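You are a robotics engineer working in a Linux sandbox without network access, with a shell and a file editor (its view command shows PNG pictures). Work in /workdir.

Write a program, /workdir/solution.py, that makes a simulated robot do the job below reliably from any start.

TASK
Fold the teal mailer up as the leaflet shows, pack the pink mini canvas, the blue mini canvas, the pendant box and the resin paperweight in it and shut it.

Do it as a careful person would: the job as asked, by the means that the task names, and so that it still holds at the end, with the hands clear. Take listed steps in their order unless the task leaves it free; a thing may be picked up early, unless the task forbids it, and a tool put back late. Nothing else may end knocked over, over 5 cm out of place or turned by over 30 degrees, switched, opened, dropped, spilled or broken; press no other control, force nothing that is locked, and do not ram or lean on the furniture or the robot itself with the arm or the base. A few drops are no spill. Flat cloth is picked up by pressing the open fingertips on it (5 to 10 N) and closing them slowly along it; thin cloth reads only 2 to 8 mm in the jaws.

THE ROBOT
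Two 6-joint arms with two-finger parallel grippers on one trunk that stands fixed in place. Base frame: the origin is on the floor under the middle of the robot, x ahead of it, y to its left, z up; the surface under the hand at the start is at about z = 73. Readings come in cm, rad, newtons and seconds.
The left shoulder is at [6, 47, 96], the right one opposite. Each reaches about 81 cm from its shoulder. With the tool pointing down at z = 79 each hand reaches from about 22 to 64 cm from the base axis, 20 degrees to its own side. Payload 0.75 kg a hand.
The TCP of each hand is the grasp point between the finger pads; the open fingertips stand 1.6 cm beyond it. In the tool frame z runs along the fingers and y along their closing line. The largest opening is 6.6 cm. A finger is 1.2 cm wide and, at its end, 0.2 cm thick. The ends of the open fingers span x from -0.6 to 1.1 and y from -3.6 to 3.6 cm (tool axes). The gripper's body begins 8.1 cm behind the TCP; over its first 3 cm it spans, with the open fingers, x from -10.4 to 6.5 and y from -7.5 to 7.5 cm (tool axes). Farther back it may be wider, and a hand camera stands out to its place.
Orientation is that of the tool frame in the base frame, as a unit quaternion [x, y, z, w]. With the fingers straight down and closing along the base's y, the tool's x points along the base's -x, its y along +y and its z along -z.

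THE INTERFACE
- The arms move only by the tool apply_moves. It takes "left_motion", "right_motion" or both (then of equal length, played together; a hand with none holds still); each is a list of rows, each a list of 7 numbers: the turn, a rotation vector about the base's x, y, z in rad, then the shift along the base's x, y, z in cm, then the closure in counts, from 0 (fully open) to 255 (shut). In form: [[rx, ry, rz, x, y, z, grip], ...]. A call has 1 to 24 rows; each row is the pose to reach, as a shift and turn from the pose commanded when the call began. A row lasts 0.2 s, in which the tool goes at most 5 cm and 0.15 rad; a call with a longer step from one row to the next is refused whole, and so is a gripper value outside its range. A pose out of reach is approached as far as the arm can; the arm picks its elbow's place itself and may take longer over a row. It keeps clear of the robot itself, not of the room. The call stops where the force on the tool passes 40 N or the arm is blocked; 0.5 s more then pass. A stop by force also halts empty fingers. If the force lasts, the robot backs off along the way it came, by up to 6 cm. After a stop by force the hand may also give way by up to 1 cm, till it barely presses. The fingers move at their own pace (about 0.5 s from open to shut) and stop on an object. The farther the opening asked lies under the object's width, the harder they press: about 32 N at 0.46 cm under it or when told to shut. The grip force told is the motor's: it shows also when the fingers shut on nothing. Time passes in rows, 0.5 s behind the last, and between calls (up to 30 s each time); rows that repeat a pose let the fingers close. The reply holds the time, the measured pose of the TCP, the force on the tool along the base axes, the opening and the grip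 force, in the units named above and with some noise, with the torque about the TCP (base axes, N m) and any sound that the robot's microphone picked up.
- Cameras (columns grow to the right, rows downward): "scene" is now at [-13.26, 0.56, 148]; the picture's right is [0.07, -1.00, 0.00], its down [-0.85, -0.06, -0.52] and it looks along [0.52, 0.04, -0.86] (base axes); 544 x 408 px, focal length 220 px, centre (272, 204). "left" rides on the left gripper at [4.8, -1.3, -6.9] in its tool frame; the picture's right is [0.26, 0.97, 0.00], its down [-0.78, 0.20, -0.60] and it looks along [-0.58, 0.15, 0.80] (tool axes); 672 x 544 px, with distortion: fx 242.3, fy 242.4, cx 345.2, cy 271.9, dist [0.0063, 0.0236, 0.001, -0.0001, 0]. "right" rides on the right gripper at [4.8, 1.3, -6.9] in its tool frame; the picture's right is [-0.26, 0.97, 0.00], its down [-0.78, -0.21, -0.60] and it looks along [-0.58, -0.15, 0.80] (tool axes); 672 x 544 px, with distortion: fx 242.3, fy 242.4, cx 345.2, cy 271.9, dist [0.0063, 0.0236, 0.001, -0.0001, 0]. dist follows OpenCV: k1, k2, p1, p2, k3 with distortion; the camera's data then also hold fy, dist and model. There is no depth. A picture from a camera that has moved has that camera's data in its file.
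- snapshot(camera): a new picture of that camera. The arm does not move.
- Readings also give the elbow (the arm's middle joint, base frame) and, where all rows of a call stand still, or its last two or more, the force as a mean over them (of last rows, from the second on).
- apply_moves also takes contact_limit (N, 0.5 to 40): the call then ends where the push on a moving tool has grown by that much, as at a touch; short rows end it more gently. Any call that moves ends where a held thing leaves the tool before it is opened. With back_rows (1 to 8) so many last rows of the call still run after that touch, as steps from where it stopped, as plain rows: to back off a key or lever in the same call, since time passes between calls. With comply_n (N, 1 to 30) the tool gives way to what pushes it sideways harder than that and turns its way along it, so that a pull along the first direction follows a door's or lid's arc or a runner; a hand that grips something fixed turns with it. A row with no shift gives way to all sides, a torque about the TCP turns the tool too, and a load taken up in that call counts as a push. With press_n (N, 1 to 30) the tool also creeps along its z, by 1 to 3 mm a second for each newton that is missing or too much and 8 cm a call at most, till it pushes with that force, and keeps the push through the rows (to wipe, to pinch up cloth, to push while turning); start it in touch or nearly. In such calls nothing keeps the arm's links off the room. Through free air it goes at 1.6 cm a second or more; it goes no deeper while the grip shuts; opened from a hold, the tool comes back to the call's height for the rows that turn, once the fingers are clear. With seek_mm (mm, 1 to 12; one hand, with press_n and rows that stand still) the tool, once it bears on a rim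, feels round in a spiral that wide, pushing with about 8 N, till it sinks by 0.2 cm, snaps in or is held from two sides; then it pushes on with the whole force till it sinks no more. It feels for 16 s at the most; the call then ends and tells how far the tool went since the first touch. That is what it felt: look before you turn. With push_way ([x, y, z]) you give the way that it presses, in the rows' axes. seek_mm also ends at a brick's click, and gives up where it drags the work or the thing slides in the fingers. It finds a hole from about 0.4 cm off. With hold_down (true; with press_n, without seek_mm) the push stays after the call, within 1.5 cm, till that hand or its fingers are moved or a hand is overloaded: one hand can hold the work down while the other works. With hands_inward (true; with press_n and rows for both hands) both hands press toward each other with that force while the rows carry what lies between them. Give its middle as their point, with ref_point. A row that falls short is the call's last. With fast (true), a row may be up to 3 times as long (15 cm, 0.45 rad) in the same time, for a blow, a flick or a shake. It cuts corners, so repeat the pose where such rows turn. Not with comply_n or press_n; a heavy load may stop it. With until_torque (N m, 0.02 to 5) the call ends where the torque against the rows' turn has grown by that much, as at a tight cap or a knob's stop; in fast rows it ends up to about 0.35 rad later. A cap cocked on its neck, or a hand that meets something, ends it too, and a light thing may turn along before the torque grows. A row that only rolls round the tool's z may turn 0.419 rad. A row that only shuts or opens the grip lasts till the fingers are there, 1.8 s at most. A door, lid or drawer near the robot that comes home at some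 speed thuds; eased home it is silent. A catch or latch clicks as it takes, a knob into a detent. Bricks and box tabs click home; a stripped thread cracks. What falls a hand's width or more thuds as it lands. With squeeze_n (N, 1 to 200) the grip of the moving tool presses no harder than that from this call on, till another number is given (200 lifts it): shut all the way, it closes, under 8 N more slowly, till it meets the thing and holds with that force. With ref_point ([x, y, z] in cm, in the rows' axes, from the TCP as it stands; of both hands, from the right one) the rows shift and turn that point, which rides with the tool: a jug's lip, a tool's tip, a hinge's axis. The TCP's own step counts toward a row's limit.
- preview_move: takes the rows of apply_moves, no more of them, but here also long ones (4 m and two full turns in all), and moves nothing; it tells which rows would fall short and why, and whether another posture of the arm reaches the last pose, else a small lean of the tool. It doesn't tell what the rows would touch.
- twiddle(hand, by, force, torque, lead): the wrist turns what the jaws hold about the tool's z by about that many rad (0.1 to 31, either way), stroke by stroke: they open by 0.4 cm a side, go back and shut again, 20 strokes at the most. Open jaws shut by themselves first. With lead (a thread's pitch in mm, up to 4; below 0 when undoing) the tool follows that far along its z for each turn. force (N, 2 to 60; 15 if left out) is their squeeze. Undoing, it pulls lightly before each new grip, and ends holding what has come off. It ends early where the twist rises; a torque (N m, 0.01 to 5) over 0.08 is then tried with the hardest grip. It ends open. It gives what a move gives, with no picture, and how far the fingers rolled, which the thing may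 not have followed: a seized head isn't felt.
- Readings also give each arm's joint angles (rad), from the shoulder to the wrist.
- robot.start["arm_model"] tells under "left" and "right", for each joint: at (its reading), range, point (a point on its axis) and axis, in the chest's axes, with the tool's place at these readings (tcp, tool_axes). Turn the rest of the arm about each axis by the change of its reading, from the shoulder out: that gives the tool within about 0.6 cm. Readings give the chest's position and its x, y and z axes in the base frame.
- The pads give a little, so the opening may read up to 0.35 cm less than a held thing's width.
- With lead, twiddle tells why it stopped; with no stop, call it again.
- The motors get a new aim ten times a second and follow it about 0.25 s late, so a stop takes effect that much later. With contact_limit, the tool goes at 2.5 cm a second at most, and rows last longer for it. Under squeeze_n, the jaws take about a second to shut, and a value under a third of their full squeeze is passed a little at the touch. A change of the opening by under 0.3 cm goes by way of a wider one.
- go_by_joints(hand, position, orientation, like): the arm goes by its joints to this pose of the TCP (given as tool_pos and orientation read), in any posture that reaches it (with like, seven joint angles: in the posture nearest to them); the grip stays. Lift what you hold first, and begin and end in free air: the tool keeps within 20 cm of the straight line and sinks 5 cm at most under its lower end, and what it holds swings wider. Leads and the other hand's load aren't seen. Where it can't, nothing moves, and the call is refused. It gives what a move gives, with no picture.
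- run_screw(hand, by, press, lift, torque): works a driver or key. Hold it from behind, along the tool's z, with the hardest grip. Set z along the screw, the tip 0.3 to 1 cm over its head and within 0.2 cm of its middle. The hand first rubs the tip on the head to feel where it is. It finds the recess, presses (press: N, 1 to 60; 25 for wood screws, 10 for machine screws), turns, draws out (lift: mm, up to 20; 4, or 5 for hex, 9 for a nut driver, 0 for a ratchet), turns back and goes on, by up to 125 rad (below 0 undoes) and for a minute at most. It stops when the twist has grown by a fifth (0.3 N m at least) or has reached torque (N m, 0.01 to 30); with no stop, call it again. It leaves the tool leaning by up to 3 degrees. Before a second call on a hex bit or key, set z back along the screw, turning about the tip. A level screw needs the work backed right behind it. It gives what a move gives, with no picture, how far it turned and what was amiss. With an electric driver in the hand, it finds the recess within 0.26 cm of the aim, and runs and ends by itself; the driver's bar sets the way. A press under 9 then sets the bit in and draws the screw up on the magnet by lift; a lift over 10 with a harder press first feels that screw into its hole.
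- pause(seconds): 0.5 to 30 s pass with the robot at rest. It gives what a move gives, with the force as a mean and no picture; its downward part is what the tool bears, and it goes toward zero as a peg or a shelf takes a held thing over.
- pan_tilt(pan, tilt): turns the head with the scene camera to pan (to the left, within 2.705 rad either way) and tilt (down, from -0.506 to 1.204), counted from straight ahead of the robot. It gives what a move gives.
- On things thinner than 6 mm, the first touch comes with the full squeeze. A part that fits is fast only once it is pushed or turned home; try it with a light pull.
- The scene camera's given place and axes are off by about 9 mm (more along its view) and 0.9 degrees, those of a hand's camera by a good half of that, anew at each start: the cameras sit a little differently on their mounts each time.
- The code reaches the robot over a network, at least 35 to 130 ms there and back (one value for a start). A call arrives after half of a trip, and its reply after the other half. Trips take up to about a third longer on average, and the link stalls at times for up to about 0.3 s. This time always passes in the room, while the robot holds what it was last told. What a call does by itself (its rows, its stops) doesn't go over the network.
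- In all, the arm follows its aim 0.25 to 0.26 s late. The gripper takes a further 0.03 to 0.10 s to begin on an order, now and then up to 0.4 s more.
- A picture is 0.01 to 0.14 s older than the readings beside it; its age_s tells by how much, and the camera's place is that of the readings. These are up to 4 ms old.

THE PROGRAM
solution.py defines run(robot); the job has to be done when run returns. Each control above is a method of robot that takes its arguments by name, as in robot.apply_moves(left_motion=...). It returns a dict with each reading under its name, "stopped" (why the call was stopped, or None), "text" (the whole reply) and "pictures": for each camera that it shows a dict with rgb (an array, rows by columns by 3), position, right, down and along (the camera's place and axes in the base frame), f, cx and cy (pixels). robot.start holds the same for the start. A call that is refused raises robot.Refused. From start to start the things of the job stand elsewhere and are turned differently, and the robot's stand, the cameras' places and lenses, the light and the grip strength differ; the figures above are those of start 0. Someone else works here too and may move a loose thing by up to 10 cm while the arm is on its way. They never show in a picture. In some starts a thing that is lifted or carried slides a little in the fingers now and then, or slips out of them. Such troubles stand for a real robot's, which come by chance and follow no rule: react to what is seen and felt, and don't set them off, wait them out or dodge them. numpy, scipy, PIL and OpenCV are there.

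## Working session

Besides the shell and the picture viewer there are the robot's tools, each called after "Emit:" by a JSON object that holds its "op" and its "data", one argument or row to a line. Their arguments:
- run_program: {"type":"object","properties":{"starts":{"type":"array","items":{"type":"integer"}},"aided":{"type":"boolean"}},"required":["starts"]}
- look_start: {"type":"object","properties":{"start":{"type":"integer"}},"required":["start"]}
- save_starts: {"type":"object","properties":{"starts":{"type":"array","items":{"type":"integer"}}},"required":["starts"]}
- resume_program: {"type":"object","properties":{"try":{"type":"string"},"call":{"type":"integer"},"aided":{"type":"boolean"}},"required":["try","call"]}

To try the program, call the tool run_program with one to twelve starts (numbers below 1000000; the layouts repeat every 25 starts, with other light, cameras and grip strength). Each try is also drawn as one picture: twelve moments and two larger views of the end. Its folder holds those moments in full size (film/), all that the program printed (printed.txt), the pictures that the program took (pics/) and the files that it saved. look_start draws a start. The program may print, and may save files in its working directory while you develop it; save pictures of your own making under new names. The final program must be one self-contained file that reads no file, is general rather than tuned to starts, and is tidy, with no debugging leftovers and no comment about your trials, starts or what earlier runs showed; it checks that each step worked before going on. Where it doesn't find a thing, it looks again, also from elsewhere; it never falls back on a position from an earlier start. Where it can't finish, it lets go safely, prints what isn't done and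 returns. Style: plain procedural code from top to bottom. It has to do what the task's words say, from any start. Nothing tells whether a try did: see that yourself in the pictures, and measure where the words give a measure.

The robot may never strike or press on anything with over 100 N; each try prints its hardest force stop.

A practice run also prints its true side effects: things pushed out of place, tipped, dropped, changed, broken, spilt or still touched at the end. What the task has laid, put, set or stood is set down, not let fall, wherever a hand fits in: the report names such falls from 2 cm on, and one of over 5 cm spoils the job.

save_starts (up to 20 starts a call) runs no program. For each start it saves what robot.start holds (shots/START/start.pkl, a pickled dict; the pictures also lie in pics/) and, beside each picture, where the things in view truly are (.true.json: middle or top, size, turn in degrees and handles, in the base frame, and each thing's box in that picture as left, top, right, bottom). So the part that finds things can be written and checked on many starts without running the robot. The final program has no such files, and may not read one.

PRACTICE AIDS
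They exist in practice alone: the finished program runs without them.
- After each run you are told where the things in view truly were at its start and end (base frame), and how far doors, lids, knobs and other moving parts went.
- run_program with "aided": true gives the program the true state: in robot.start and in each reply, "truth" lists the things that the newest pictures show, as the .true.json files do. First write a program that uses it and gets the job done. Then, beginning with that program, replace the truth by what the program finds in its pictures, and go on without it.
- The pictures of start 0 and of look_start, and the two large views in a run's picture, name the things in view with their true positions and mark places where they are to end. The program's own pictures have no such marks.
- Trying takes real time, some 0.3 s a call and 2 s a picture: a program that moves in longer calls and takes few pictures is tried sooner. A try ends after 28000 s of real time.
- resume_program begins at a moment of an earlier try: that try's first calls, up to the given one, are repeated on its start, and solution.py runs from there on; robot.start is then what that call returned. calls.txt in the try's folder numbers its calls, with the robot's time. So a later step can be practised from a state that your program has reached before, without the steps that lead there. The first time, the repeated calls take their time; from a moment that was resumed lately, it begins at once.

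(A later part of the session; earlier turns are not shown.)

```bash
cd /workdir/dev; cat p_ops.py
```

```text
# ---------------------------------------------------------------- sliding and holding the mailer
HUB = (38.5, 39.0)


def pressing(force):
    return {'press_n': force, 'push_way': [0, 0, -1], 'touching': True}


def press_down(hand, T, force, **options):
    """Sets the fingertips down at a pose and presses."""
    move(hand, shifted(T, UP * 1.2))
    settle(hand, shifted(T, UP * 1.2), 0.15)
    move(hand, shifted(T, UP * 0.1), step=1)
    return move(hand, *[aim_of(hand)] * 5, **pressing(force), **options)


def lift_off(hand, by=5, grip=None, **options):
    move(hand, shifted(aim_of(hand), UP * 1.2), touching=True, grip=grip, **options)
    rebase(hand)
    move(hand, shifted(aim_of(hand), UP * by))


def clear_height():
    """How high the tool must be to pass over the mailer."""
    return TABLE + (28 if S['angles'].get('back', 0) > 15 else 11)


def middle_of(M):
    """The point about which the flat blank turns in the least room, and its yaw."""
    return np.array([*(M @ [0, 5, 0, 1])[:2], yaw_of(M)])


def ride(stops):
    """Mailer poses, a small step apart, through stops of its middle and yaw."""
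    way = []
    for a, b in zip(stops, stops[1:]):
        a, b = np.array(a), np.array(b)
        count = int(max(np.linalg.norm(b[:2] - a[:2]) / 2.5, abs(b[2] - a[2]) / 6)) + 1
        way += [flat_pose(*(a + (b - a) * i / count)) @ pose(np.eye(3), [0, -5, 0]) for i in range(1, count + 1)]
    return way


def see_mailer(loose=None, wide=1):
    return look('left', loose, wide) or look('left', loose, 3) or find_mailer(loose)


def drag(spots, shift, turn):
    """Presses the open fingertips on one of these spots of the flat blank and drags it. The fingers slip, so they go farther than it should."""
    def stroke(spot, s):
        start = middle_of(S['mailer'])
        way = [S['mailer']] + ride([start, start + [*(1.15 * shift), turn]])
        turns = [turn_about(UP, turn * f) @ frame(-UP, [0, s, 0]) for f in np.linspace(-0.3, 0.7, len(way))]
        return [M @ pose(R, [*spot, CARD] - R @ tip_of()) for M, R in zip(way, turns)]

    def cost(choice):
        way = stroke(*choice)
        return strain('left', way[::3] + way[-1:]) + max(0, 33 - min(T[0, 3] for T in way)) + 0.02 * np.linalg.norm(choice[0])

    choice = min([(spot, s) for spot in spots for s in (1, -1)], key=cost)
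    before = S['mailer']
    travel('left', shifted(stroke(*choice)[0], UP * 7), TABLE + 9, grip=0)
    if not see_mailer(wide=2) or np.linalg.norm(gap(before, S['mailer']) * [20, 20, 20, 1, 1, 1]) > 3 or true_pose('left')[2, 3] > TABLE + 12:
        return
    way = stroke(*choice)
    press_down('left', way[0], 7)
    sunk = aim_of('left')[2, 3] - way[0][2, 3]
    move('left', *[shifted(T, UP * sunk) for T in way[1:]], step=2.6, turn=0.14, led=False, **pressing(7))
    show('dragged')
    lift_off('left')
    find_mailer()


def bring_blank():
    """Drags the flat blank to where it can be turned, and turns it till its front wall points roughly along the arm."""
    for _ in range(9):
        x, y, yaw = middle_of(S['mailer'])
        shift = np.array(HUB) - (x, y)
        turn = min((wrap(goal - yaw) for goal in (-22, 183)), key=abs)
        if np.linalg.norm(shift) > (4 if abs(turn) > 22 else 6):
            drag([(0, 0), (0, 8), (0, 16), (7, 0), (-7, 0), (14, 0), (-14, 0), (0, -7)], shift, 0)
        elif abs(turn) > 22:
            drag([(12.2 * a, 5.9 * b) for a in (1, -1) for b in (1, -1)], shift, np.clip(turn, -60, 60))
        else:
            return True
    return False


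# ---------------------------------------------------------------- bending flaps
# A hinge is a point on a crease and the way the flat flap points from it, in the mailer frame.
FRONT = (np.array([-2.4, -5.9, 0]), np.array([0, -1.0, 0]))
NOTCH = (np.array([0, -5.9, 0]), FRONT[1])


def rolled(out, s, roll):
    """The tool's turn with the fingers across a crease, leaning inward by roll; the finger s is the outer one."""
    return frame(-UP * cosine(roll) + out * sine(roll), s * (out * cosine(roll) + UP * sine(roll)))


def arc(out, angle):
    return out * cosine(angle) + UP * sine(angle)


def on_flap(hinge, s, angle, radius=2.9):
    """The tool's pose with the fingers along a flap that stands at this angle, and their tips this far from the crease."""
    return at(hinge[0] + UP * CARD / 2 + radius * arc(hinge[1], angle), rolled(hinge[1], s, angle - 90), tip_of())


def better_way_round(way_of, hand='left'):
    """Which of the hand's two ways round suits a way; way_of gives the poses for each."""
    return min((1, -1), key=lambda s: strain(hand, way_of(s)))


def lift_edge(hinge, name, depth):
    """Raises a flat flap: one fingertip presses behind its crease, the other catches its edge, and the hand rolls over.
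    Gives the roll up to which the edge was held."""
    crease, out = hinge
    spot = crease - out * min(6.35 - depth, 1.45)
    s = better_way_round(lambda s: [at(spot + UP * 4, rolled(out, s, r), tip_of(-s)) for r in (0, 42, -50)])
    if np.linalg.norm(where('left', tip_of(-s)) - spot) > 9:
        travel('left', at(spot + UP * 6, rolled(out, s, -2.6), tip_of(-s)), clear_height(), grip=0)
    move('left', at(spot + UP * 4, rolled(out, s, -2.6), tip_of(-s)), grip=0)
    if not (look('left', {name: 8}, 2) or look('left', {name: 20}, 3)):
        find_mailer({name: 20})
        return 0
    move('left', at(spot + UP * 2, rolled(out, s, -2.6), tip_of(-s)))
    held = 0
    if press_down('left', at(spot + UP * 0.2, rolled(out, s, -2.6), tip_of(-s)), 13, led=False):
        move('left', aim_of('left'), aim_of('left'), grip=counts(depth - 0.7), squeeze_n=11, led=False, **pressing(13))
        tip = tip_of(-s, S['now']['left_grip_width'])
        pivot = (np.linalg.inv(S['mailer']) @ aim_of('left') @ [*tip, 1])[:3]
        for roll in (2, 4.5, 7, 10, 14, 19, 26, 34, 42):
            pivot[2] = (np.linalg.inv(S['mailer']) @ aim_of('left') @ [*tip, 1])[2]
            move('left', at(pivot - out * 0.06 * (roll + 2.6), rolled(out, s, roll), tip), turn=0.06, led=False, **pressing(13))
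            if S['now']['left_grip_force'] < 3:
                break
            held = roll
    show('rolled %s' % held)
    S['angles'][name] = max(S['angles'].get(name, 0), 0.68 * held - 7)
    lift_off('left', 4, grip=0, squeeze_n=200)
    move('left', at(spot + UP * 7, rolled(out, s, 0), tip_of(-s)))
    return held


def raise_flap(hinge, name, depth):
    """Lifts a flap's edge, a little more with each try, till a finger fits under it."""
    for _ in range(10):
        if lift_edge(hinge, name, depth) >= 26 and see_mailer({name: 14}, 3) and S['angles'][name] > 11:
            return True
    return False


def take_flap(hinge, name, s):
    """Pinches a raised flap, and gives the angle at which the hand then holds it (None if it does not)."""
    crease, out = hinge
    angle = S['angles'][name]
    if angle < 42:
        outer = tip_of(s)
        travel('left', at(crease + out * 8 + UP * 3, rolled(out, s, -58), outer), clear_height(), grip=0)
        if not look('left', {name: 8}, 2):
            return None
        move('left', at(crease + out * 6.5 + UP * 0.5, rolled(out, s, -58), outer))
        settle('left', at(crease + out * 6.5 + UP * 0.5, rolled(out, s, -58), outer))
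        move('left', at(crease + out * 2.6 + UP * 0.5, rolled(out, s, -58), outer), step=1.5)
        play({'left': [(at(crease + out * (2.6 - 0.3 * f) + UP * (0.5 + 2 * f), rolled(out, s, -58 + 13 * f), tip_of(s, 6.6 * (1 - f))), int(255 * f))
                       for f in np.linspace(0.1, 1, 8)]}, touching=True, squeeze_n=200)
        angle = 45
    else:
        angle = max(angle, 52)
        travel('left', on_flap(hinge, s, angle, 8.5), clear_height(), grip=counts(4.0))
        if not look('left', {name: 8}, 2):
            return None
        angle = max(S['angles'][name], 52)
        move('left', on_flap(hinge, s, angle, 7), on_flap(hinge, s, angle))
        settle('left', on_flap(hinge, s, angle))
    move('left', *[on_flap(hinge, s, angle)] * 3, grip=255, squeeze_n=200, touching=True)
    S['angles'][name] = angle
    show('taken')
    return angle


def bend(hinge, name, s, to):
    angle = S['angles'][name]
    S['angles'][name] = to
    return move('left', *[on_flap(hinge, s, a) for a in np.linspace(angle, to, int(abs(to - angle) / 8) + 2)[1:]], touching=True, turn=0.09)


def leave_flap(hinge, name, s, rest):
    """Eases the held flap back to where it will rest, and lets go."""
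    bend(hinge, name, s, max(rest, 55))
    move('left', aim_of('left'), aim_of('left'), grip=counts(4.0), touching=True)
    rebase('left')
    move('left', on_flap(hinge, s, max(rest, 55), 9))
    S['angles'][name] = rest


def slide_way(start, goal, by):
    """The mailer's poses on its way from one pose to another, turning by so many degrees."""
    a, b = middle_of(start), middle_of(goal)
    b[2] = a[2] + by
    return ride([a, *([(*HUB, a[2]), (*HUB, b[2])] if abs(by) > 40 and S['angles'].get('back', 0) < 40 else []), b])


def fold_front(goal):
    """Takes the raised front wall, bends it far over and slides the blank by it to the goal."""
    start = S['mailer']
    by = wrap(yaw_of(goal) - yaw_of(start))

    def carried(s):
        grasp = np.linalg.inv(S['mailer']) @ on_flap(FRONT, s, 84)
        return [M @ grasp for M in slide_way(S['mailer'], goal, by)]

    s = better_way_round(lambda s: [on_flap(FRONT, s, a) for a in (32, 90, 147, 84)] + carried(s)[::3] + carried(s)[-1:])
    if take_flap(FRONT, 'front', s) is None:
        return False
    bend(FRONT, 'front', s, 147)
    wait(24)
    show('front')
    bend(FRONT, 'front', s, 84)
    move('left', *carried(s), touching=True)
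    S['mailer'] = goal
    show('carried')
    leave_flap(FRONT, 'front', s, 84)


# ---------------------------------------------------------------- the ears
def wall_of(ear):
    return 'front' if ear[0] == 'f' else 'back'


def on_ear(ear, s, slant, wall, angle, back=0.0):
    """The tool's pose on an ear, for these angles of its wall and itself. The fingers come over its top edge, or slanted from its tip."""
    sx, sy = 1 if ear[-1] == 'R' else -1, 1 if ear[0] == 'b' else -1
    turns, shifts = fold({wall_of(ear): wall, ear: angle})
    k, out = NAMES.index(ear), np.array([sx * sine(slant), sy * cosine(slant), 0])
    return at(turns[k] @ (np.array([sx * 11.7, sy * 8.9, 0]) + back * out) + shifts[k], turns[k] @ frame(-out, s * UP), tip_of())


def stepwise(stops, size=8):
    """Points between the stops, a small step apart."""
    stops = np.array(stops, float)
    return [a + (b - a) * f for a, b in zip(stops, stops[1:]) for f in np.linspace(0, 1, int(np.abs(b - a).max() / size) + 2)[1:]]


def work_ear(ear, stops, slants):
    """Pinches an ear and takes it through these angles of its wall and itself."""
    wall = wall_of(ear)

    def now():
        return S['angles'].get(wall, 0), S['angles'].get(ear, 0)

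    s, slant = min([(s, slant) for s in (1, -1) for slant in slants],
                   key=lambda c: strain('left', [on_ear(ear, *c, *now(), 7)] + [on_ear(ear, *c, *a) for a in [now()] + stops]))
    print(ear, s, slant)
    travel('left', on_ear(ear, s, slant, *now(), 7), clear_height(), grip=counts(4.0))
    if not look('left', {ear: 8, wall: 8, 'lid': 4}, 2):
        return False
    move('left', on_ear(ear, s, slant, *now(), 4.5), on_ear(ear, s, slant, *now()))
    settle('left', on_ear(ear, s, slant, *now()))
    move('left', *[on_ear(ear, s, slant, *now())] * 3, grip=255, squeeze_n=200, touching=True)
    show('ear taken')
    for stop in stops:
        move('left', *[shifted(on_ear(ear, s, slant, *a), UP * 0.3) for a in stepwise([now(), stop])], touching=True, turn=0.09)
        S['angles'].update({wall: stop[0], ear: stop[1]})
        snapshot('scene'); show('ear at %s' % (stop,))
        if max(stop) > 120:
            wait(24 if stop[0] > 120 else 12)
    move('left', aim_of('left'), aim_of('left'), grip=counts(4.0), touching=True)
    rebase('left')
    move('left', on_ear(ear, s, slant, *now(), 7))
    snapshot('scene'); show('left it')
    return look('left', {ear: 14, wall: 14, 'lid': 4}, 2)


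def fold_back():
    hinge = (np.array([9.5, 8.3, 0]), np.array([1.0, 0, 0]))
    if not raise_flap(hinge, 'bearR', 5.4):
        return False
    checkpoint('earlifted')
    s = better_way_round(lambda s: [on_flap(hinge, s, a) for a in (32, 90, 115)])
    if take_flap(hinge, 'bearR', s) is None:
        return False
    bend(hinge, 'bearR', s, 110)
    leave_flap(hinge, 'bearR', s, 55)
    show('ear up')
    checkpoint('earup')
    return work_ear('bearR', [(45, 25), (90, 0), (143, -18), (62, 0), (62, 142), (84, 86)], [50])


def carry(goal, by=None):
    """Slides the mailer by its standing front wall."""
    by = wrap(yaw_of(goal) - yaw_of(S['mailer'])) if by is None else by
    rest = S['angles']['front']

    def carried(s):
        grasp = np.linalg.inv(S['mailer']) @ on_flap(FRONT, s, max(rest, 52))
        return [M @ grasp for M in slide_way(S['mailer'], goal, by)]

    s = better_way_round(lambda s: [on_flap(FRONT, s, rest, 8.5)] + carried(s)[::3] + carried(s)[-1:])
    if take_flap(FRONT, 'front', s) is None:
        return False
    move('left', *carried(s), touching=True)
    S['mailer'] = goal
    leave_flap(FRONT, 'front', s, rest)
    return see_mailer({'front': 8}, 2)


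# ---------------------------------------------------------------- the side walls
def outward(side):
    return np.array([1.0 if side == 'R' else -1.0, 0, 0])


def side_angles(side, outer, roll):
    top = np.interp(roll, (0, 60, 150, 180), (0, 8, 12, 90))
    return {'outer' + side: outer, 'top' + side: top, 'inner' + side: roll - top}


def side_point(side, outer, roll, x, up=0.0):
    """The point of a side's inner wall that lay at x in the flat blank."""
    return on_panel(side_angles(side, outer, roll), 'inner' + side, x * outward(side)[0], 0, up)


def on_side(side, s, outer, roll, x=18.9):
    return at(side_point(side, outer, roll, x), rolled(outward(side), s, outer + roll - 90), tip_of())


def roll_of(side):
    return S['angles'].get('top' + side, 0) + S['angles'].get('inner' + side, 0)


def side_doubts(side, doubt=8):
    return {'outer' + side: doubt, 'top' + side: 3, 'inner' + side: doubt}


def raise_side(side, foot):
    """Takes the inner wall, tips the mailer up on its other end and lets it buckle at the outer wall's crease."""
    out, name = outward(side), 'inner' + side
    hinge = (out * 16.2, out)

    def tipped(s, slope, outer, roll, shove):
        turn = turn_about(np.cross(out, UP), slope)
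        tip = pose(turn, turn @ out * foot - out * (foot + shove))
        return S['mailer'] @ tip @ np.linalg.inv(S['mailer']) @ on_side(side, s, outer, roll)

    stops = [(0, 0, 45, 0), (20, 0, 22, 0), (63, 0, 22, 0), (63, 13, 62, 0.5), (40, 34, 62, 1.0), (15, 58, 62, 1.2), (0, 76, 62, 1.2), (0, 105, 65, 1.2), (0, 62, 45, 1.2)]
    s = better_way_round(lambda s: [on_side(side, s, 0, 32)] + [tipped(s, *a) for a in stops])
    if take_flap(hinge, name, s) is None:
        return False
    for a, b in zip(stops, stops[1:]):
        move('left', *[tipped(s, *c) for c in stepwise([a, b])], touching=True, turn=0.09)
        snapshot('scene'); show('side at %s' % (b,))
        if b[1] > 100:
            wait(15)
    S['mailer'] = shifted(S['mailer'], S['mailer'][:3, :3] @ out * -1.2)
    move('left', aim_of('left'), aim_of('left'), grip=counts(4.0), touching=True)
    rebase('left')
    move('left', on_side(side, s, 62, 45, 25))
    S['angles'].update(side_angles(side, 62, 45))
    return look('left', side_doubts(side), 2)


def roll_side(side):
    """Pushes the inner wall over with the back of a finger, then squeezes the double wall."""
    out = outward(side)
    edge = side_point(side, S['angles']['outer' + side], roll_of(side), 21.9)

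    def over(s, edge, gap=0.0):
        return at(edge + 2.1 * arc(out, -23) + arc(out, 67) * (0.2 + gap), rolled(out, s, 45), tip_of(-s))

    def pushing(s, lean):
        return at(side_point(side, 90, 85, 20.2, -0.6), rolled(out, s, lean), tip_of(-s))

    def astride(s, roll):
        inner = side_point(side, 90, roll, 20.2, -0.2)
        outer = out * 10.15 + UP * min(inner[2], 4.0)
        lean = np.degrees(np.arctan2((outer - inner)[2], (outer - inner) @ out))
        return at((inner + outer) / 2, rolled(out, s, lean), tip_of()), counts(np.linalg.norm(outer - inner))

    s = better_way_round(lambda s: [over(s, edge, 2), pushing(s, 45), pushing(s, -20)])
    move('left', shifted(over(s, edge, 2), UP * 4 - out * 2), over(s, edge, 1.5), grip=0)
    settle('left', over(s, edge, 1.5))
    snapshot('left'); show('over')
    move('left', over(s, edge, -0.4), over(s, out * 7.5 + UP * min(edge[2] - 0.8, 9.7)), touching=True, step=1.5)
    snapshot('left'); snapshot('scene'); show('ceiling')
    move('left', over(s, out * 4.6 + UP * 8.3), pushing(s, 40), touching=True, step=1.5)
    snapshot('left'); snapshot('scene'); show('ceiling')
    move('left', *[pushing(s, a) for a in range(34, -21, -6)], touching=True)
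    snapshot('left'); snapshot('scene'); show('rolled')
    checkpoint('straddle')
    for rolls in ((95, 100, 112), (122, 130), (138, 146, 154), (162, 170, 178)):
        ok = play({'left': [astride(s, a) for a in rolls]}, touching=True, squeeze_n=14, step=0.7, turn=0.06)
        snapshot('left'); snapshot('scene'); show('%d' % rolls[-1])
        if not ok: return
    middle = astride(s, 180)[0]
    move('left', middle, middle, middle, grip=255, squeeze_n=20, touching=True)
    snapshot('left'); snapshot('scene'); show('squeezed')
    checkpoint('squeezed')
    move('left', shifted(middle, -UP), shifted(middle, -UP), touching=True, step=0.4)
    snapshot('scene'); show('pressed')
    move('left', middle, middle, grip=counts(4), squeeze_n=200, touching=True)
    rebase('left')
    move('left', shifted(middle, UP * 9))
    snapshot('left'); snapshot('scene'); show('off')
```

```bash
cd /workdir/dev; cat j1.py k5.py k6.py f3.py; echo ------; cat k3.py; echo -----; cat off.py
```

```text
CHEAT=True
def tilted(side, slope):
    """The mailer's pose when it is tipped up on a side wall's crease."""
    out = outward(side)
    turn = turn_about(np.cross(UP, out), slope)
    return S['mailer'] @ pose(turn, out * 9.82 - turn @ out * 9.82)

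def crease_sides(goal):
    rest = S['angles']['front']
    by = wrap(yaw_of(goal) - yaw_of(S['mailer']))
    def grasp(s):
        return np.linalg.inv(S['mailer']) @ on_flap(FRONT, s, rest)
    s = better_way_round(lambda s: [on_flap(FRONT, s, rest, 8.5), goal @ grasp(s)])
    take_flap(FRONT, 'front', s)
    g = grasp(s)
    move('left', *[M @ g for M in slide_way(S['mailer'], goal, by)], touching=True)
    S['mailer'] = goal
    for side in 'RL':
        for a,b in ((0,20),(20,45),(45,68)):
            move('left', *[tilted(side, c) @ g for c in np.linspace(a,b,5)[1:]], touching=True, turn=0.09)
            snapshot('scene'); show('tilt %s %d'%(side,b))
        wait(20)
        move('left', *[tilted(side, c) @ g for c in np.linspace(68,0,12)[1:]], touching=True, turn=0.09)
        snapshot('scene'); show('back')
    leave_flap(FRONT, 'front', s, rest)
    S['angles'].update(outerR=40,outerL=40)
    return see_mailer({'front': 8,'outerR':20,'outerL':20,'back':8}, 2)
def run(robot):
    restore(robot,'/workdir/runs/045_start14/cp_fearR.pkl')
    print(crease_sides(flat_pose(40,40,90))); checkpoint('creased'); snapshot('scene'); show('end')
CHEAT=True
def pitched(out, lean, pitch):
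    return rolled(out, int(out[0]), lean) @ turn_about([0, 1, 0], pitch)
def corner(finger=0, opening=6.6):
    return np.array([-0.2, finger * opening / 2, 1.64])
def on_wing(side, s, back, gap=0.0, slant=24):
    turns, shifts = fold({'back': back})
    k, out = NAMES.index('wing' + side), outward(side)
    away = out * cosine(slant) + np.array([0, sine(slant), 0])
    return at(turns[k] @ (np.array([8.9 * out[0], 18.5, 0]) + gap * away) + shifts[k], turns[k] @ frame(-away, s * UP), tip_of())
def hold_lid(side, lean):
    a = S['angles']['back']
    s = -1 if side == 'R' else 1
    travel('right', on_wing(side, s, a, 9), TABLE + 24, grip=0)
    settle('right', on_wing(side, s, a, 9))
    look('right', {'back': 4, 'lid': 4}, 2, mailer_moves=False)
    print('twist',np.degrees(Rot.from_matrix(S['twist']['right']).as_rotvec()),S['shift']['right'],s)
    a = S['angles']['back'] + S['angles'].get('lid', 0) / 2
    move('right', on_wing(side, s, a, 7), on_wing(side, s, a))
    settle('right', on_wing(side, s, a))
    move('right', *[on_wing(side, s, a)] * 3, grip=255, squeeze_n=200, touching=True)
    S['held'] = np.linalg.inv(S['mailer']) @ aim_of('right'), a, S['mailer']
    lean_lid(lean or a)
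    rep('wing',cam='scene',h='right')
def lean_lid(to):
    grasp, start, M = S['held']
    turn = turn_about([1, 0, 0], to - start)
    crease = np.array([0, 5.9, CARD / 2])
    move('right', shifted(M @ pose(turn, crease - turn @ crease) @ grasp, -0.8 * UP), touching=True, turn=0.06)
def leave_lid():
    move('right', aim_of('right'), aim_of('right'), grip=0, squeeze_n=200, touching=True)
    rebase('right')
    T = aim_of('right')
    move('right', shifted(T, -9 * T[:3, 2]), shifted(T, -18 * T[:3, 2] + 5 * UP))
def both(t,tip=None,side='L'):
    snapshot('right'); a=tangles(); snapshot('left'); a.update(tangles()); r=S['now']; m=TR['teal mailer']
    print(f"{NC[0]} {t} {where('left',corner() if tip is None else tip).round(1)} F{np.array(r['left_ft_force']).round(0)} R{np.array(r['right_ft_force']).round(0)} w{r['left_grip_width']:.2f} | {m['centre']} y{m['yaw']:.0f} t{m['tilt']:.0f}",' '.join(f'{k}={v:.1f}' for k,v in sorted(a.items()) if k in('front','back','lid','topR') or k[-1]==side))
def by_side(side, x, y, z, lean, pitch=22, w=0.0):
    out = outward(side)
    return at(out * x + [0, y, z], pitched(out, lean, pitch), corner(-int(out[0]), w)), counts(w)
def raise_side(side):
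    start = S['angles']['outer' + side]
    def under(a):
        return by_side(side, 9.3 + 12.2 * cosine(a), 0.5, max(12.2 * sine(a) - 2.4, 1.0), -32, 10 + a / 8)
    def round_b(d):
        return by_side(side, 9.82 + 2 * cosine(d) + 0.25 * sine(d), 2.5, 5.96 + 2 * sine(d) - 0.25 * cosine(d), -32)
    play({'left': [by_side(side, 24, 0.5, 5, -32, 10), by_side(side, 23.5, 0.5, max(12.2 * sine(start) - 3.2, 1.0), -32, 10)]})
    play({'left': [under(a) for a in np.linspace(start, 65, 6)]}, step=2, touching=True); both('65',side=side)
    play({'left': [round_b(d) for d in (90, 110, 130, 150, 165)]}, step=1.2, touching=True); both('b165',side=side)
    play({'left': [by_side(side, 7, 2.5, 7.4, -20, w=3), by_side(side, 5.8, 2.5, 7.5, -20, w=5.2), by_side(side, 5.8, 2.5, 7.5, -28, w=5.2)]}, step=0.7, turn=0.08, touching=True); both('over',side=side)
def straddle(side):
    out = outward(side)
    def astride(t, lean):
        inner = np.array([9.14, 0, 5.96]) - 3.6 * arc(np.array([1, 0, 0]), t) + 0.2 * arc(np.array([1, 0, 0]), 90 + t)
        w = (9.9 - inner[0]) / cosine(lean) if lean < 0 else (9.9 - inner[0]) * cosine(lean) + (5.96 - inner[2]) * sine(lean)
        return by_side(side, inner[0], 2.8, inner[2], lean, w=w)
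    for steps in (((-20,-28),(-20,-28),(-10,-20),(0,-12),(10,-4),(20,3),(32,7),(44,9)),((56,9),(68,8),(78,6),(86,3),(88,1),(88,1))):
        play({'left': [astride(*a) for a in steps]}, touching=True, squeeze_n=14, step=0.5, turn=0.06)
        both('%d' % steps[-1][0],side=side)
def clicked(reply):
    return 'click' in reply['text']
def press_home(side):
    out = outward(side)
    def low(z, pitch, y=4.2): return at(out * 9.55 + [0, y, z], pitched(out, 0, pitch), corner())
    move('left', *[aim_of('left')] * 2, grip=255, squeeze_n=4, touching=True)
    move('left', low(2.4, 34, 3.8), low(2.2, 40), touching=True, step=0.5, turn=0.05); both('pitched',side=side)
    checkpoint('pitched'+side)
    for z, pitch in ((1.7, 45), (1.0, 47)):
        move('left', low(z, pitch), low(z, pitch), touching=True, step=0.5, turn=0.05); both('low %s' % z,side=side)
    move('left', *[aim_of('left')] * 5, grip=255, squeeze_n=22, touching=True); both('slid',side=side)
    move('left', *[aim_of('left')] * 4, grip=counts(2.2), squeeze_n=200, touching=True); both('opened',side=side)
    move('left', low(0.5, 47), low(0.5, 47), touching=True, step=0.5); both('deeper',side=side)
    move('left', low(2.5, 40), touching=True); rebase('left')
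def on_side(side, pitch=15):
    out = outward(side)
    return at(out * 9.48 + [0, 1, 2.8], pitched(out, 0, pitch), corner())
def glide(side, stops):
    grasp = np.linalg.inv(S['mailer']) @ on_side(side)
    M = S['mailer']
    start = (M[0, 3], M[1, 3], stops[0][2] + wrap(yaw_of(M) - stops[0][2]))
    return [flat_pose(*p) @ grasp for p in stepwise([start] + stops)]
def run(robot):
    restore(robot,'/workdir/runs/069_start14/cp_pressed.pkl'); rebase('left'); rebase('right'); S['lead']={h:np.zeros(6) for h in HANDS}
    S['angles'].update(outerR=90,topR=84,innerR=96,fearR=90,bearR=90,back=85.5,front=85,lid=1)
    leave_lid(); both('left lid',side='R')
    move('left', shifted(aim_of('left'),UP), on_side('R'), turn=0.08); both('upright',side='R')
    move('left', *[on_side('R')]*3, grip=255, squeeze_n=200, touching=True)
    move('left', *glide('R',[(39.5,31,110),(39.5,31,200),(41,27,228)]), touching=True, turn=0.1); S['mailer']=flat_pose(41,27,-132)
    move('left', *[aim_of('left')]*2, grip=counts(3), touching=True); rebase('left'); rep('turned',cam='scene')
    move('left', shifted(aim_of('left'),UP*8-2*S['mailer'][:3,1]))
    travel('left', by_side('L',24,0.5,9,-32,10)[0], TABLE+24, grip=0)
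    look('left', {'outerL': 12, 'back': 3,'front':3,'lid':3}, 2); print(np.degrees(Rot.from_matrix(S['twist']['left']).as_rotvec()),S['shift']['left'])
    checkpoint('station2')
    hold_lid('R', None); checkpoint('anchored2')
    raise_side('L'); checkpoint('held2')
    straddle('L'); press_home('L'); checkpoint('homeL')
exec(open('/workdir/dev/k5.py').read().split('def run(')[0])
def run(robot):
    restore(robot,'/workdir/runs/070_start14/cp_station2.pkl'); NC[0]=321; rebase('left'); S['mailer']=flat_pose(41,27,-132)
    print(np.degrees(joints('left')),true_pose('left'))
    travel('left', by_side('L',24,0.5,9,-32,10)[0], TABLE+24, grip=0)
    print(S['now']['text']); print(np.degrees(joints('left')),true_pose('left'))
def run(robot):
    begin(Spy(robot)); note(robot.start)
    print(find_mailer()); print(bring_blank()); checkpoint('brought')
    if not raise_flap(NOTCH,'front',4.9): return
    checkpoint('lifted')
    for _ in range(2):
        carry(flat_pose(40.2,42.5,180)); g=gap(flat_pose(40.2,42.5,180),S['mailer'])
        if np.linalg.norm(g[3:])<1 and abs(g[2])<0.07: break
    checkpoint('carried')
    swing_back_wall(); checkpoint('swung'); park('left'); snapshot('scene'); show('end')
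------
CHEAT=True
def pitched(out, lean, pitch=30):
    return rolled(out, int(out[0]), lean) @ turn_about([0, 1, 0], pitch)
def corner(finger=0, opening=6.6):
    return np.array([-0.2, finger * opening / 2, 1.64])
def on_wing(side, s, back, gap=0.0, slant=25):
    turns, shifts = fold({'back': back})
    k, out = NAMES.index('wing' + side), outward(side)
    away = out * cosine(slant) + np.array([0, sine(slant), 0])
    return at(turns[k] @ (np.array([8.8 * out[0], 18.3, 0]) + gap * away) + shifts[k], turns[k] @ frame(-away, s * UP), tip_of())
def hold_lid(side):
    a = S['angles']['back']
    s = better_way_round(lambda s: [on_wing(side, s, a, 9), on_wing(side, s, a), on_wing(side, s, 100)], 'right')
    travel('right', on_wing(side, s, a, 9), TABLE + 24, grip=0)
    settle('right', on_wing(side, s, a, 9))
    look('right', {'back': 6}, 2, mailer_moves=False)
    print('twist',np.degrees(Rot.from_matrix(S['twist']['right']).as_rotvec()),S['shift']['right'],s)
    a = S['angles']['back']
    move('right', on_wing(side, s, a, 7), on_wing(side, s, a))
    settle('right', on_wing(side, s, a))
    move('right', *[on_wing(side, s, a)] * 3, grip=255, squeeze_n=200, touching=True)
    S['held'] = np.linalg.inv(S['mailer']) @ aim_of('right'), a, S['mailer']
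    lean_lid(83)
    rep('wing',cam='scene',h='right')
def lean_lid(to):
    grasp, start, M = S['held']
    turn = turn_about([1, 0, 0], to - start)
    crease = np.array([0, 5.9, CARD / 2])
    move('right', shifted(M @ pose(turn, crease - turn @ crease) @ grasp, -0.8 * UP), touching=True, turn=0.06)
def both(t,tip=None):
    snapshot('right'); a=tangles(); snapshot('left'); a.update(tangles()); r=S['now']; m=TR['teal mailer']
    print(f"{NC[0]} {t} {where('left',corner() if tip is None else tip).round(1)} F{np.array(r['left_ft_force']).round(0)} R{np.array(r['right_ft_force']).round(0)} w{r['left_grip_width']:.2f} | {m['centre']} y{m['yaw']:.0f} t{m['tilt']:.0f}",' '.join(f'{k}={v:.1f}' for k,v in a.items() if k in('front','back','lid','outerR','topR','innerR','fearR','bearR')))
def close_side(side):
    out = outward(side); s = int(out[0])
    def tip_at(x, y, z, lean, pitch=30, w=0.0):
        return at(out * x + [0, y, z], pitched(out, lean, pitch), corner(-s, w)), counts(w)
    play({'left': [tip_at(24.5, 2, 3, -42), tip_at(23.5, 2, 1.6, -42)]})
    play({'left': [tip_at(18, 2, 1.8, -42), tip_at(14, 2, 3.0, -42), tip_at(11, 2.5, 4.6, -42), tip_at(9.9, 3, 4.8, -40)]}, step=1.5, touching=True); both('up')
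    def round_b(d, r=2.0):
        p = np.array([9.82, 5.96]) + r * np.array([cosine(d), sine(d)]) + 0.25 * np.array([sine(d), -cosine(d)])
        return tip_at(p[0], 4, p[1], -35)
    play({'left': [round_b(d) for d in (90, 110, 130)]}, step=1, touching=True); both('b130')
    play({'left': [round_b(d) for d in (150, 165)]}, step=1, touching=True); both('b165')
    def astride(t, lean, d=3.6):
        inner = out * 9.14 + UP * 5.96 + [0, 4.2, 0] - d * arc(out, t) + arc(out, 90 + t) * 0.2
        w = (9.9 - inner @ out) / cosine(lean) if lean < 0 else (out * 9.9 + UP * 5.96 - inner) @ arc(out, lean)
        return at(inner, pitched(out, lean), corner(-s, w)), counts(w)
    play({'left': [tip_at(7, 4.2, 7.4, -20, w=3), tip_at(5.8, 4.2, 7.5, -20, w=5.2), tip_at(5.8, 4.2, 7.5, -28, w=5.2)]}, step=0.7, turn=0.08, touching=True); both('over',corner(-s,5.2))
    checkpoint('held')
    for steps in (((-20,-28),(-20,-28),(-10,-20),(0,-12)),((10,-4),(20,4),(32,10),(44,14)),((56,14),(68,12),(78,8),(86,4),(88,2),(88,2))):
        ok = play({'left': [astride(*a) for a in steps]}, touching=True, squeeze_n=14, step=0.5, turn=0.06)
        both('%d' % steps[-1][0])
        if not ok: return
    checkpoint('astride')
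    p=(np.linalg.inv(S['mailer'])@aim_of('left')@[*corner(),1])[:3]
    def low(z,pitch): return at([p[0],p[1],z],pitched(out,0,pitch),corner())
    move('left',*[aim_of('left')]*2,grip=counts(1.2),touching=True)
    move('left',low(2.2,40),touching=True,step=0.5,turn=0.06); both('pitched')
    lean_lid(94); both('leaned'); checkpoint('leaned')
    for z,pitch in ((1.8,44),(1.3,46),(0.7,48),(0.1,48),(-0.5,48),(-1.1,48)):
        ok=move('left',low(z,pitch),low(z,pitch),touching=True,step=0.5,turn=0.06); both('low %s'%z)
        if not ok: break
    checkpoint('low')
    move('left',*[aim_of('left')]*3,grip=255,squeeze_n=10,touching=True); both('squeezed')
    move('left',*[aim_of('left')]*3,grip=counts(1.3),squeeze_n=10,touching=True); both('eased')
    move('left', low(2.2,40), touching=True)
    move('left', aim_of('left'), aim_of('left'), grip=counts(4), squeeze_n=200, touching=True)
    rebase('left'); both('open')
def run(robot):
    restore(robot,'/workdir/runs/065_start14/cp_station.pkl')
    hold_lid('L')
    checkpoint('anchored')
    close_side('R')
-----
import pickle
for f in 'p_head p_model p_see p_finger p_arm p_move p_look p_ops'.split(): exec(open(f'/workdir/dev/{f}.py').read())
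np.set_printoptions(precision=2,suppress=True,linewidth=200)
def cp(path):
    st,_,tr=pickle.load(open('/workdir/runs/'+path+'.pkl','rb')); S.update(st); return tr
def _box(x,y,z,d=0.9):
    g=np.array(np.meshgrid(*[np.linspace(a,b,int((b-a)/d)+2) for a,b in (x,y,z)],indexing='ij')).reshape(3,-1).T
    lo,hi=g.min(0),g.max(0); return g[((g==lo)|(g==hi)).any(1)]
PARTS={'rail':_box((-2,2.3),(-7.5,7.5),(-11.7,-8.1)),'cube':_box((4,6.5),(-2.3,2.3),(-10,-7)),'wrist':_box((-2.5,2.5),(-2.5,2.5),(-24,-11.7)),
 'box':_box((-2.2,2.2),(-2.3,2.3),(-1.6,1.6))@turn_about([0,1,0],-30).T+[-8.5,0,-10.9]}
def finger_points(w,s):
    P=[]
    for t in np.arange(0,9.7,0.5):
        x0,x1=max(-0.2-0.03*t-0.3*max(0,t-3),-1.8),min(0.85+0.21*t,1.9); y1=min(0.2+0.416*t,3.1)
        P+=[(x,s*(w/2+y),1.64-t) for x in np.linspace(x0,x1,4) for y in np.linspace(0,y1,4)]
    return np.array(P)
FAR=[cv2.distanceTransform((CHART!=k).astype(np.uint8),cv2.DIST_L2,5)/20 for k in range(len(NAMES))]
def clearance(T,angles,w=0.3,skip=(),skip_fingers=()):
    """T: tool pose in the mailer frame -> sorted list of (gap, part, panel)"""
    out=[]; sh=fold(angles)
    for part,P in {**PARTS,'f+':finger_points(w,1),'f-':finger_points(w,-1)}.items():
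        Q=P@T[:3,:3].T+T[:3,3]; out.append((round(Q[:,2].min(),1),part,'table'))
        for k,n in enumerate(NAMES):
            if n in skip or (part[0]=='f' and n in skip_fingers): continue
            L=(Q-sh[1][k])@sh[0][k]; c=np.clip((L[:,0]+24)*20,0,959).astype(int); r=np.clip((L[:,1]+14)*20,0,899).astype(int)
            out.append((round(max(0,np.hypot(FAR[k][r,c],L[:,2]).min()-0.14),1),part,n))
    return sorted(out)
def rel(T): return np.linalg.inv(S['mailer'])@T
def worst(lst,n=3): return ' '.join(f'{g:.1f}:{p}/{q}' for g,p,q in lst[:n])
HANDPTS=np.vstack(list(PARTS.values()))[::7]
def trouble(hand,poses,detail=False):
    q,w=posture(hand,poses[0]); T=as_read(hand,poses[0]); lo,hi=S['chain'][hand]['range'].T; qs=[]; bad=w
    for goal in poses:
        for T in between(T,as_read(hand,goal),8,0.3):
            q1,miss=inverse(S['chain'][hand],T,q); jump=np.abs(q1-q).max(); q=q1; qs.append(q)
            P=HANDPTS@T[:3,:3].T+T[:3,3]; wr=T[:3,3]-20*T[:3,2]; d=np.linalg.norm(wr-S['chain'][hand]['points'][1])
            low=P[P[:,2]<90]
            bad=max(bad,miss+3*max(0,0.15-np.minimum(q-lo,hi-q).min())+(0.3*max(0,22-low[:,0].min()) if len(low) else 0)+0.2*max(0,24-d)+0.3*max(0,d-58)+max(0,jump-0.6)+0.05*abs(q[3]))
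            if bad>3 and not detail: return bad
    return (bad,np.degrees(np.array(qs))) if detail else bad
def footprint(M,angles):
    P=rim_points(fold(angles),np.array([0,0,50.]),RIM)[0]@M[:3,:3].T+M[:3,3]; return P.min(0),P.max(0)
```

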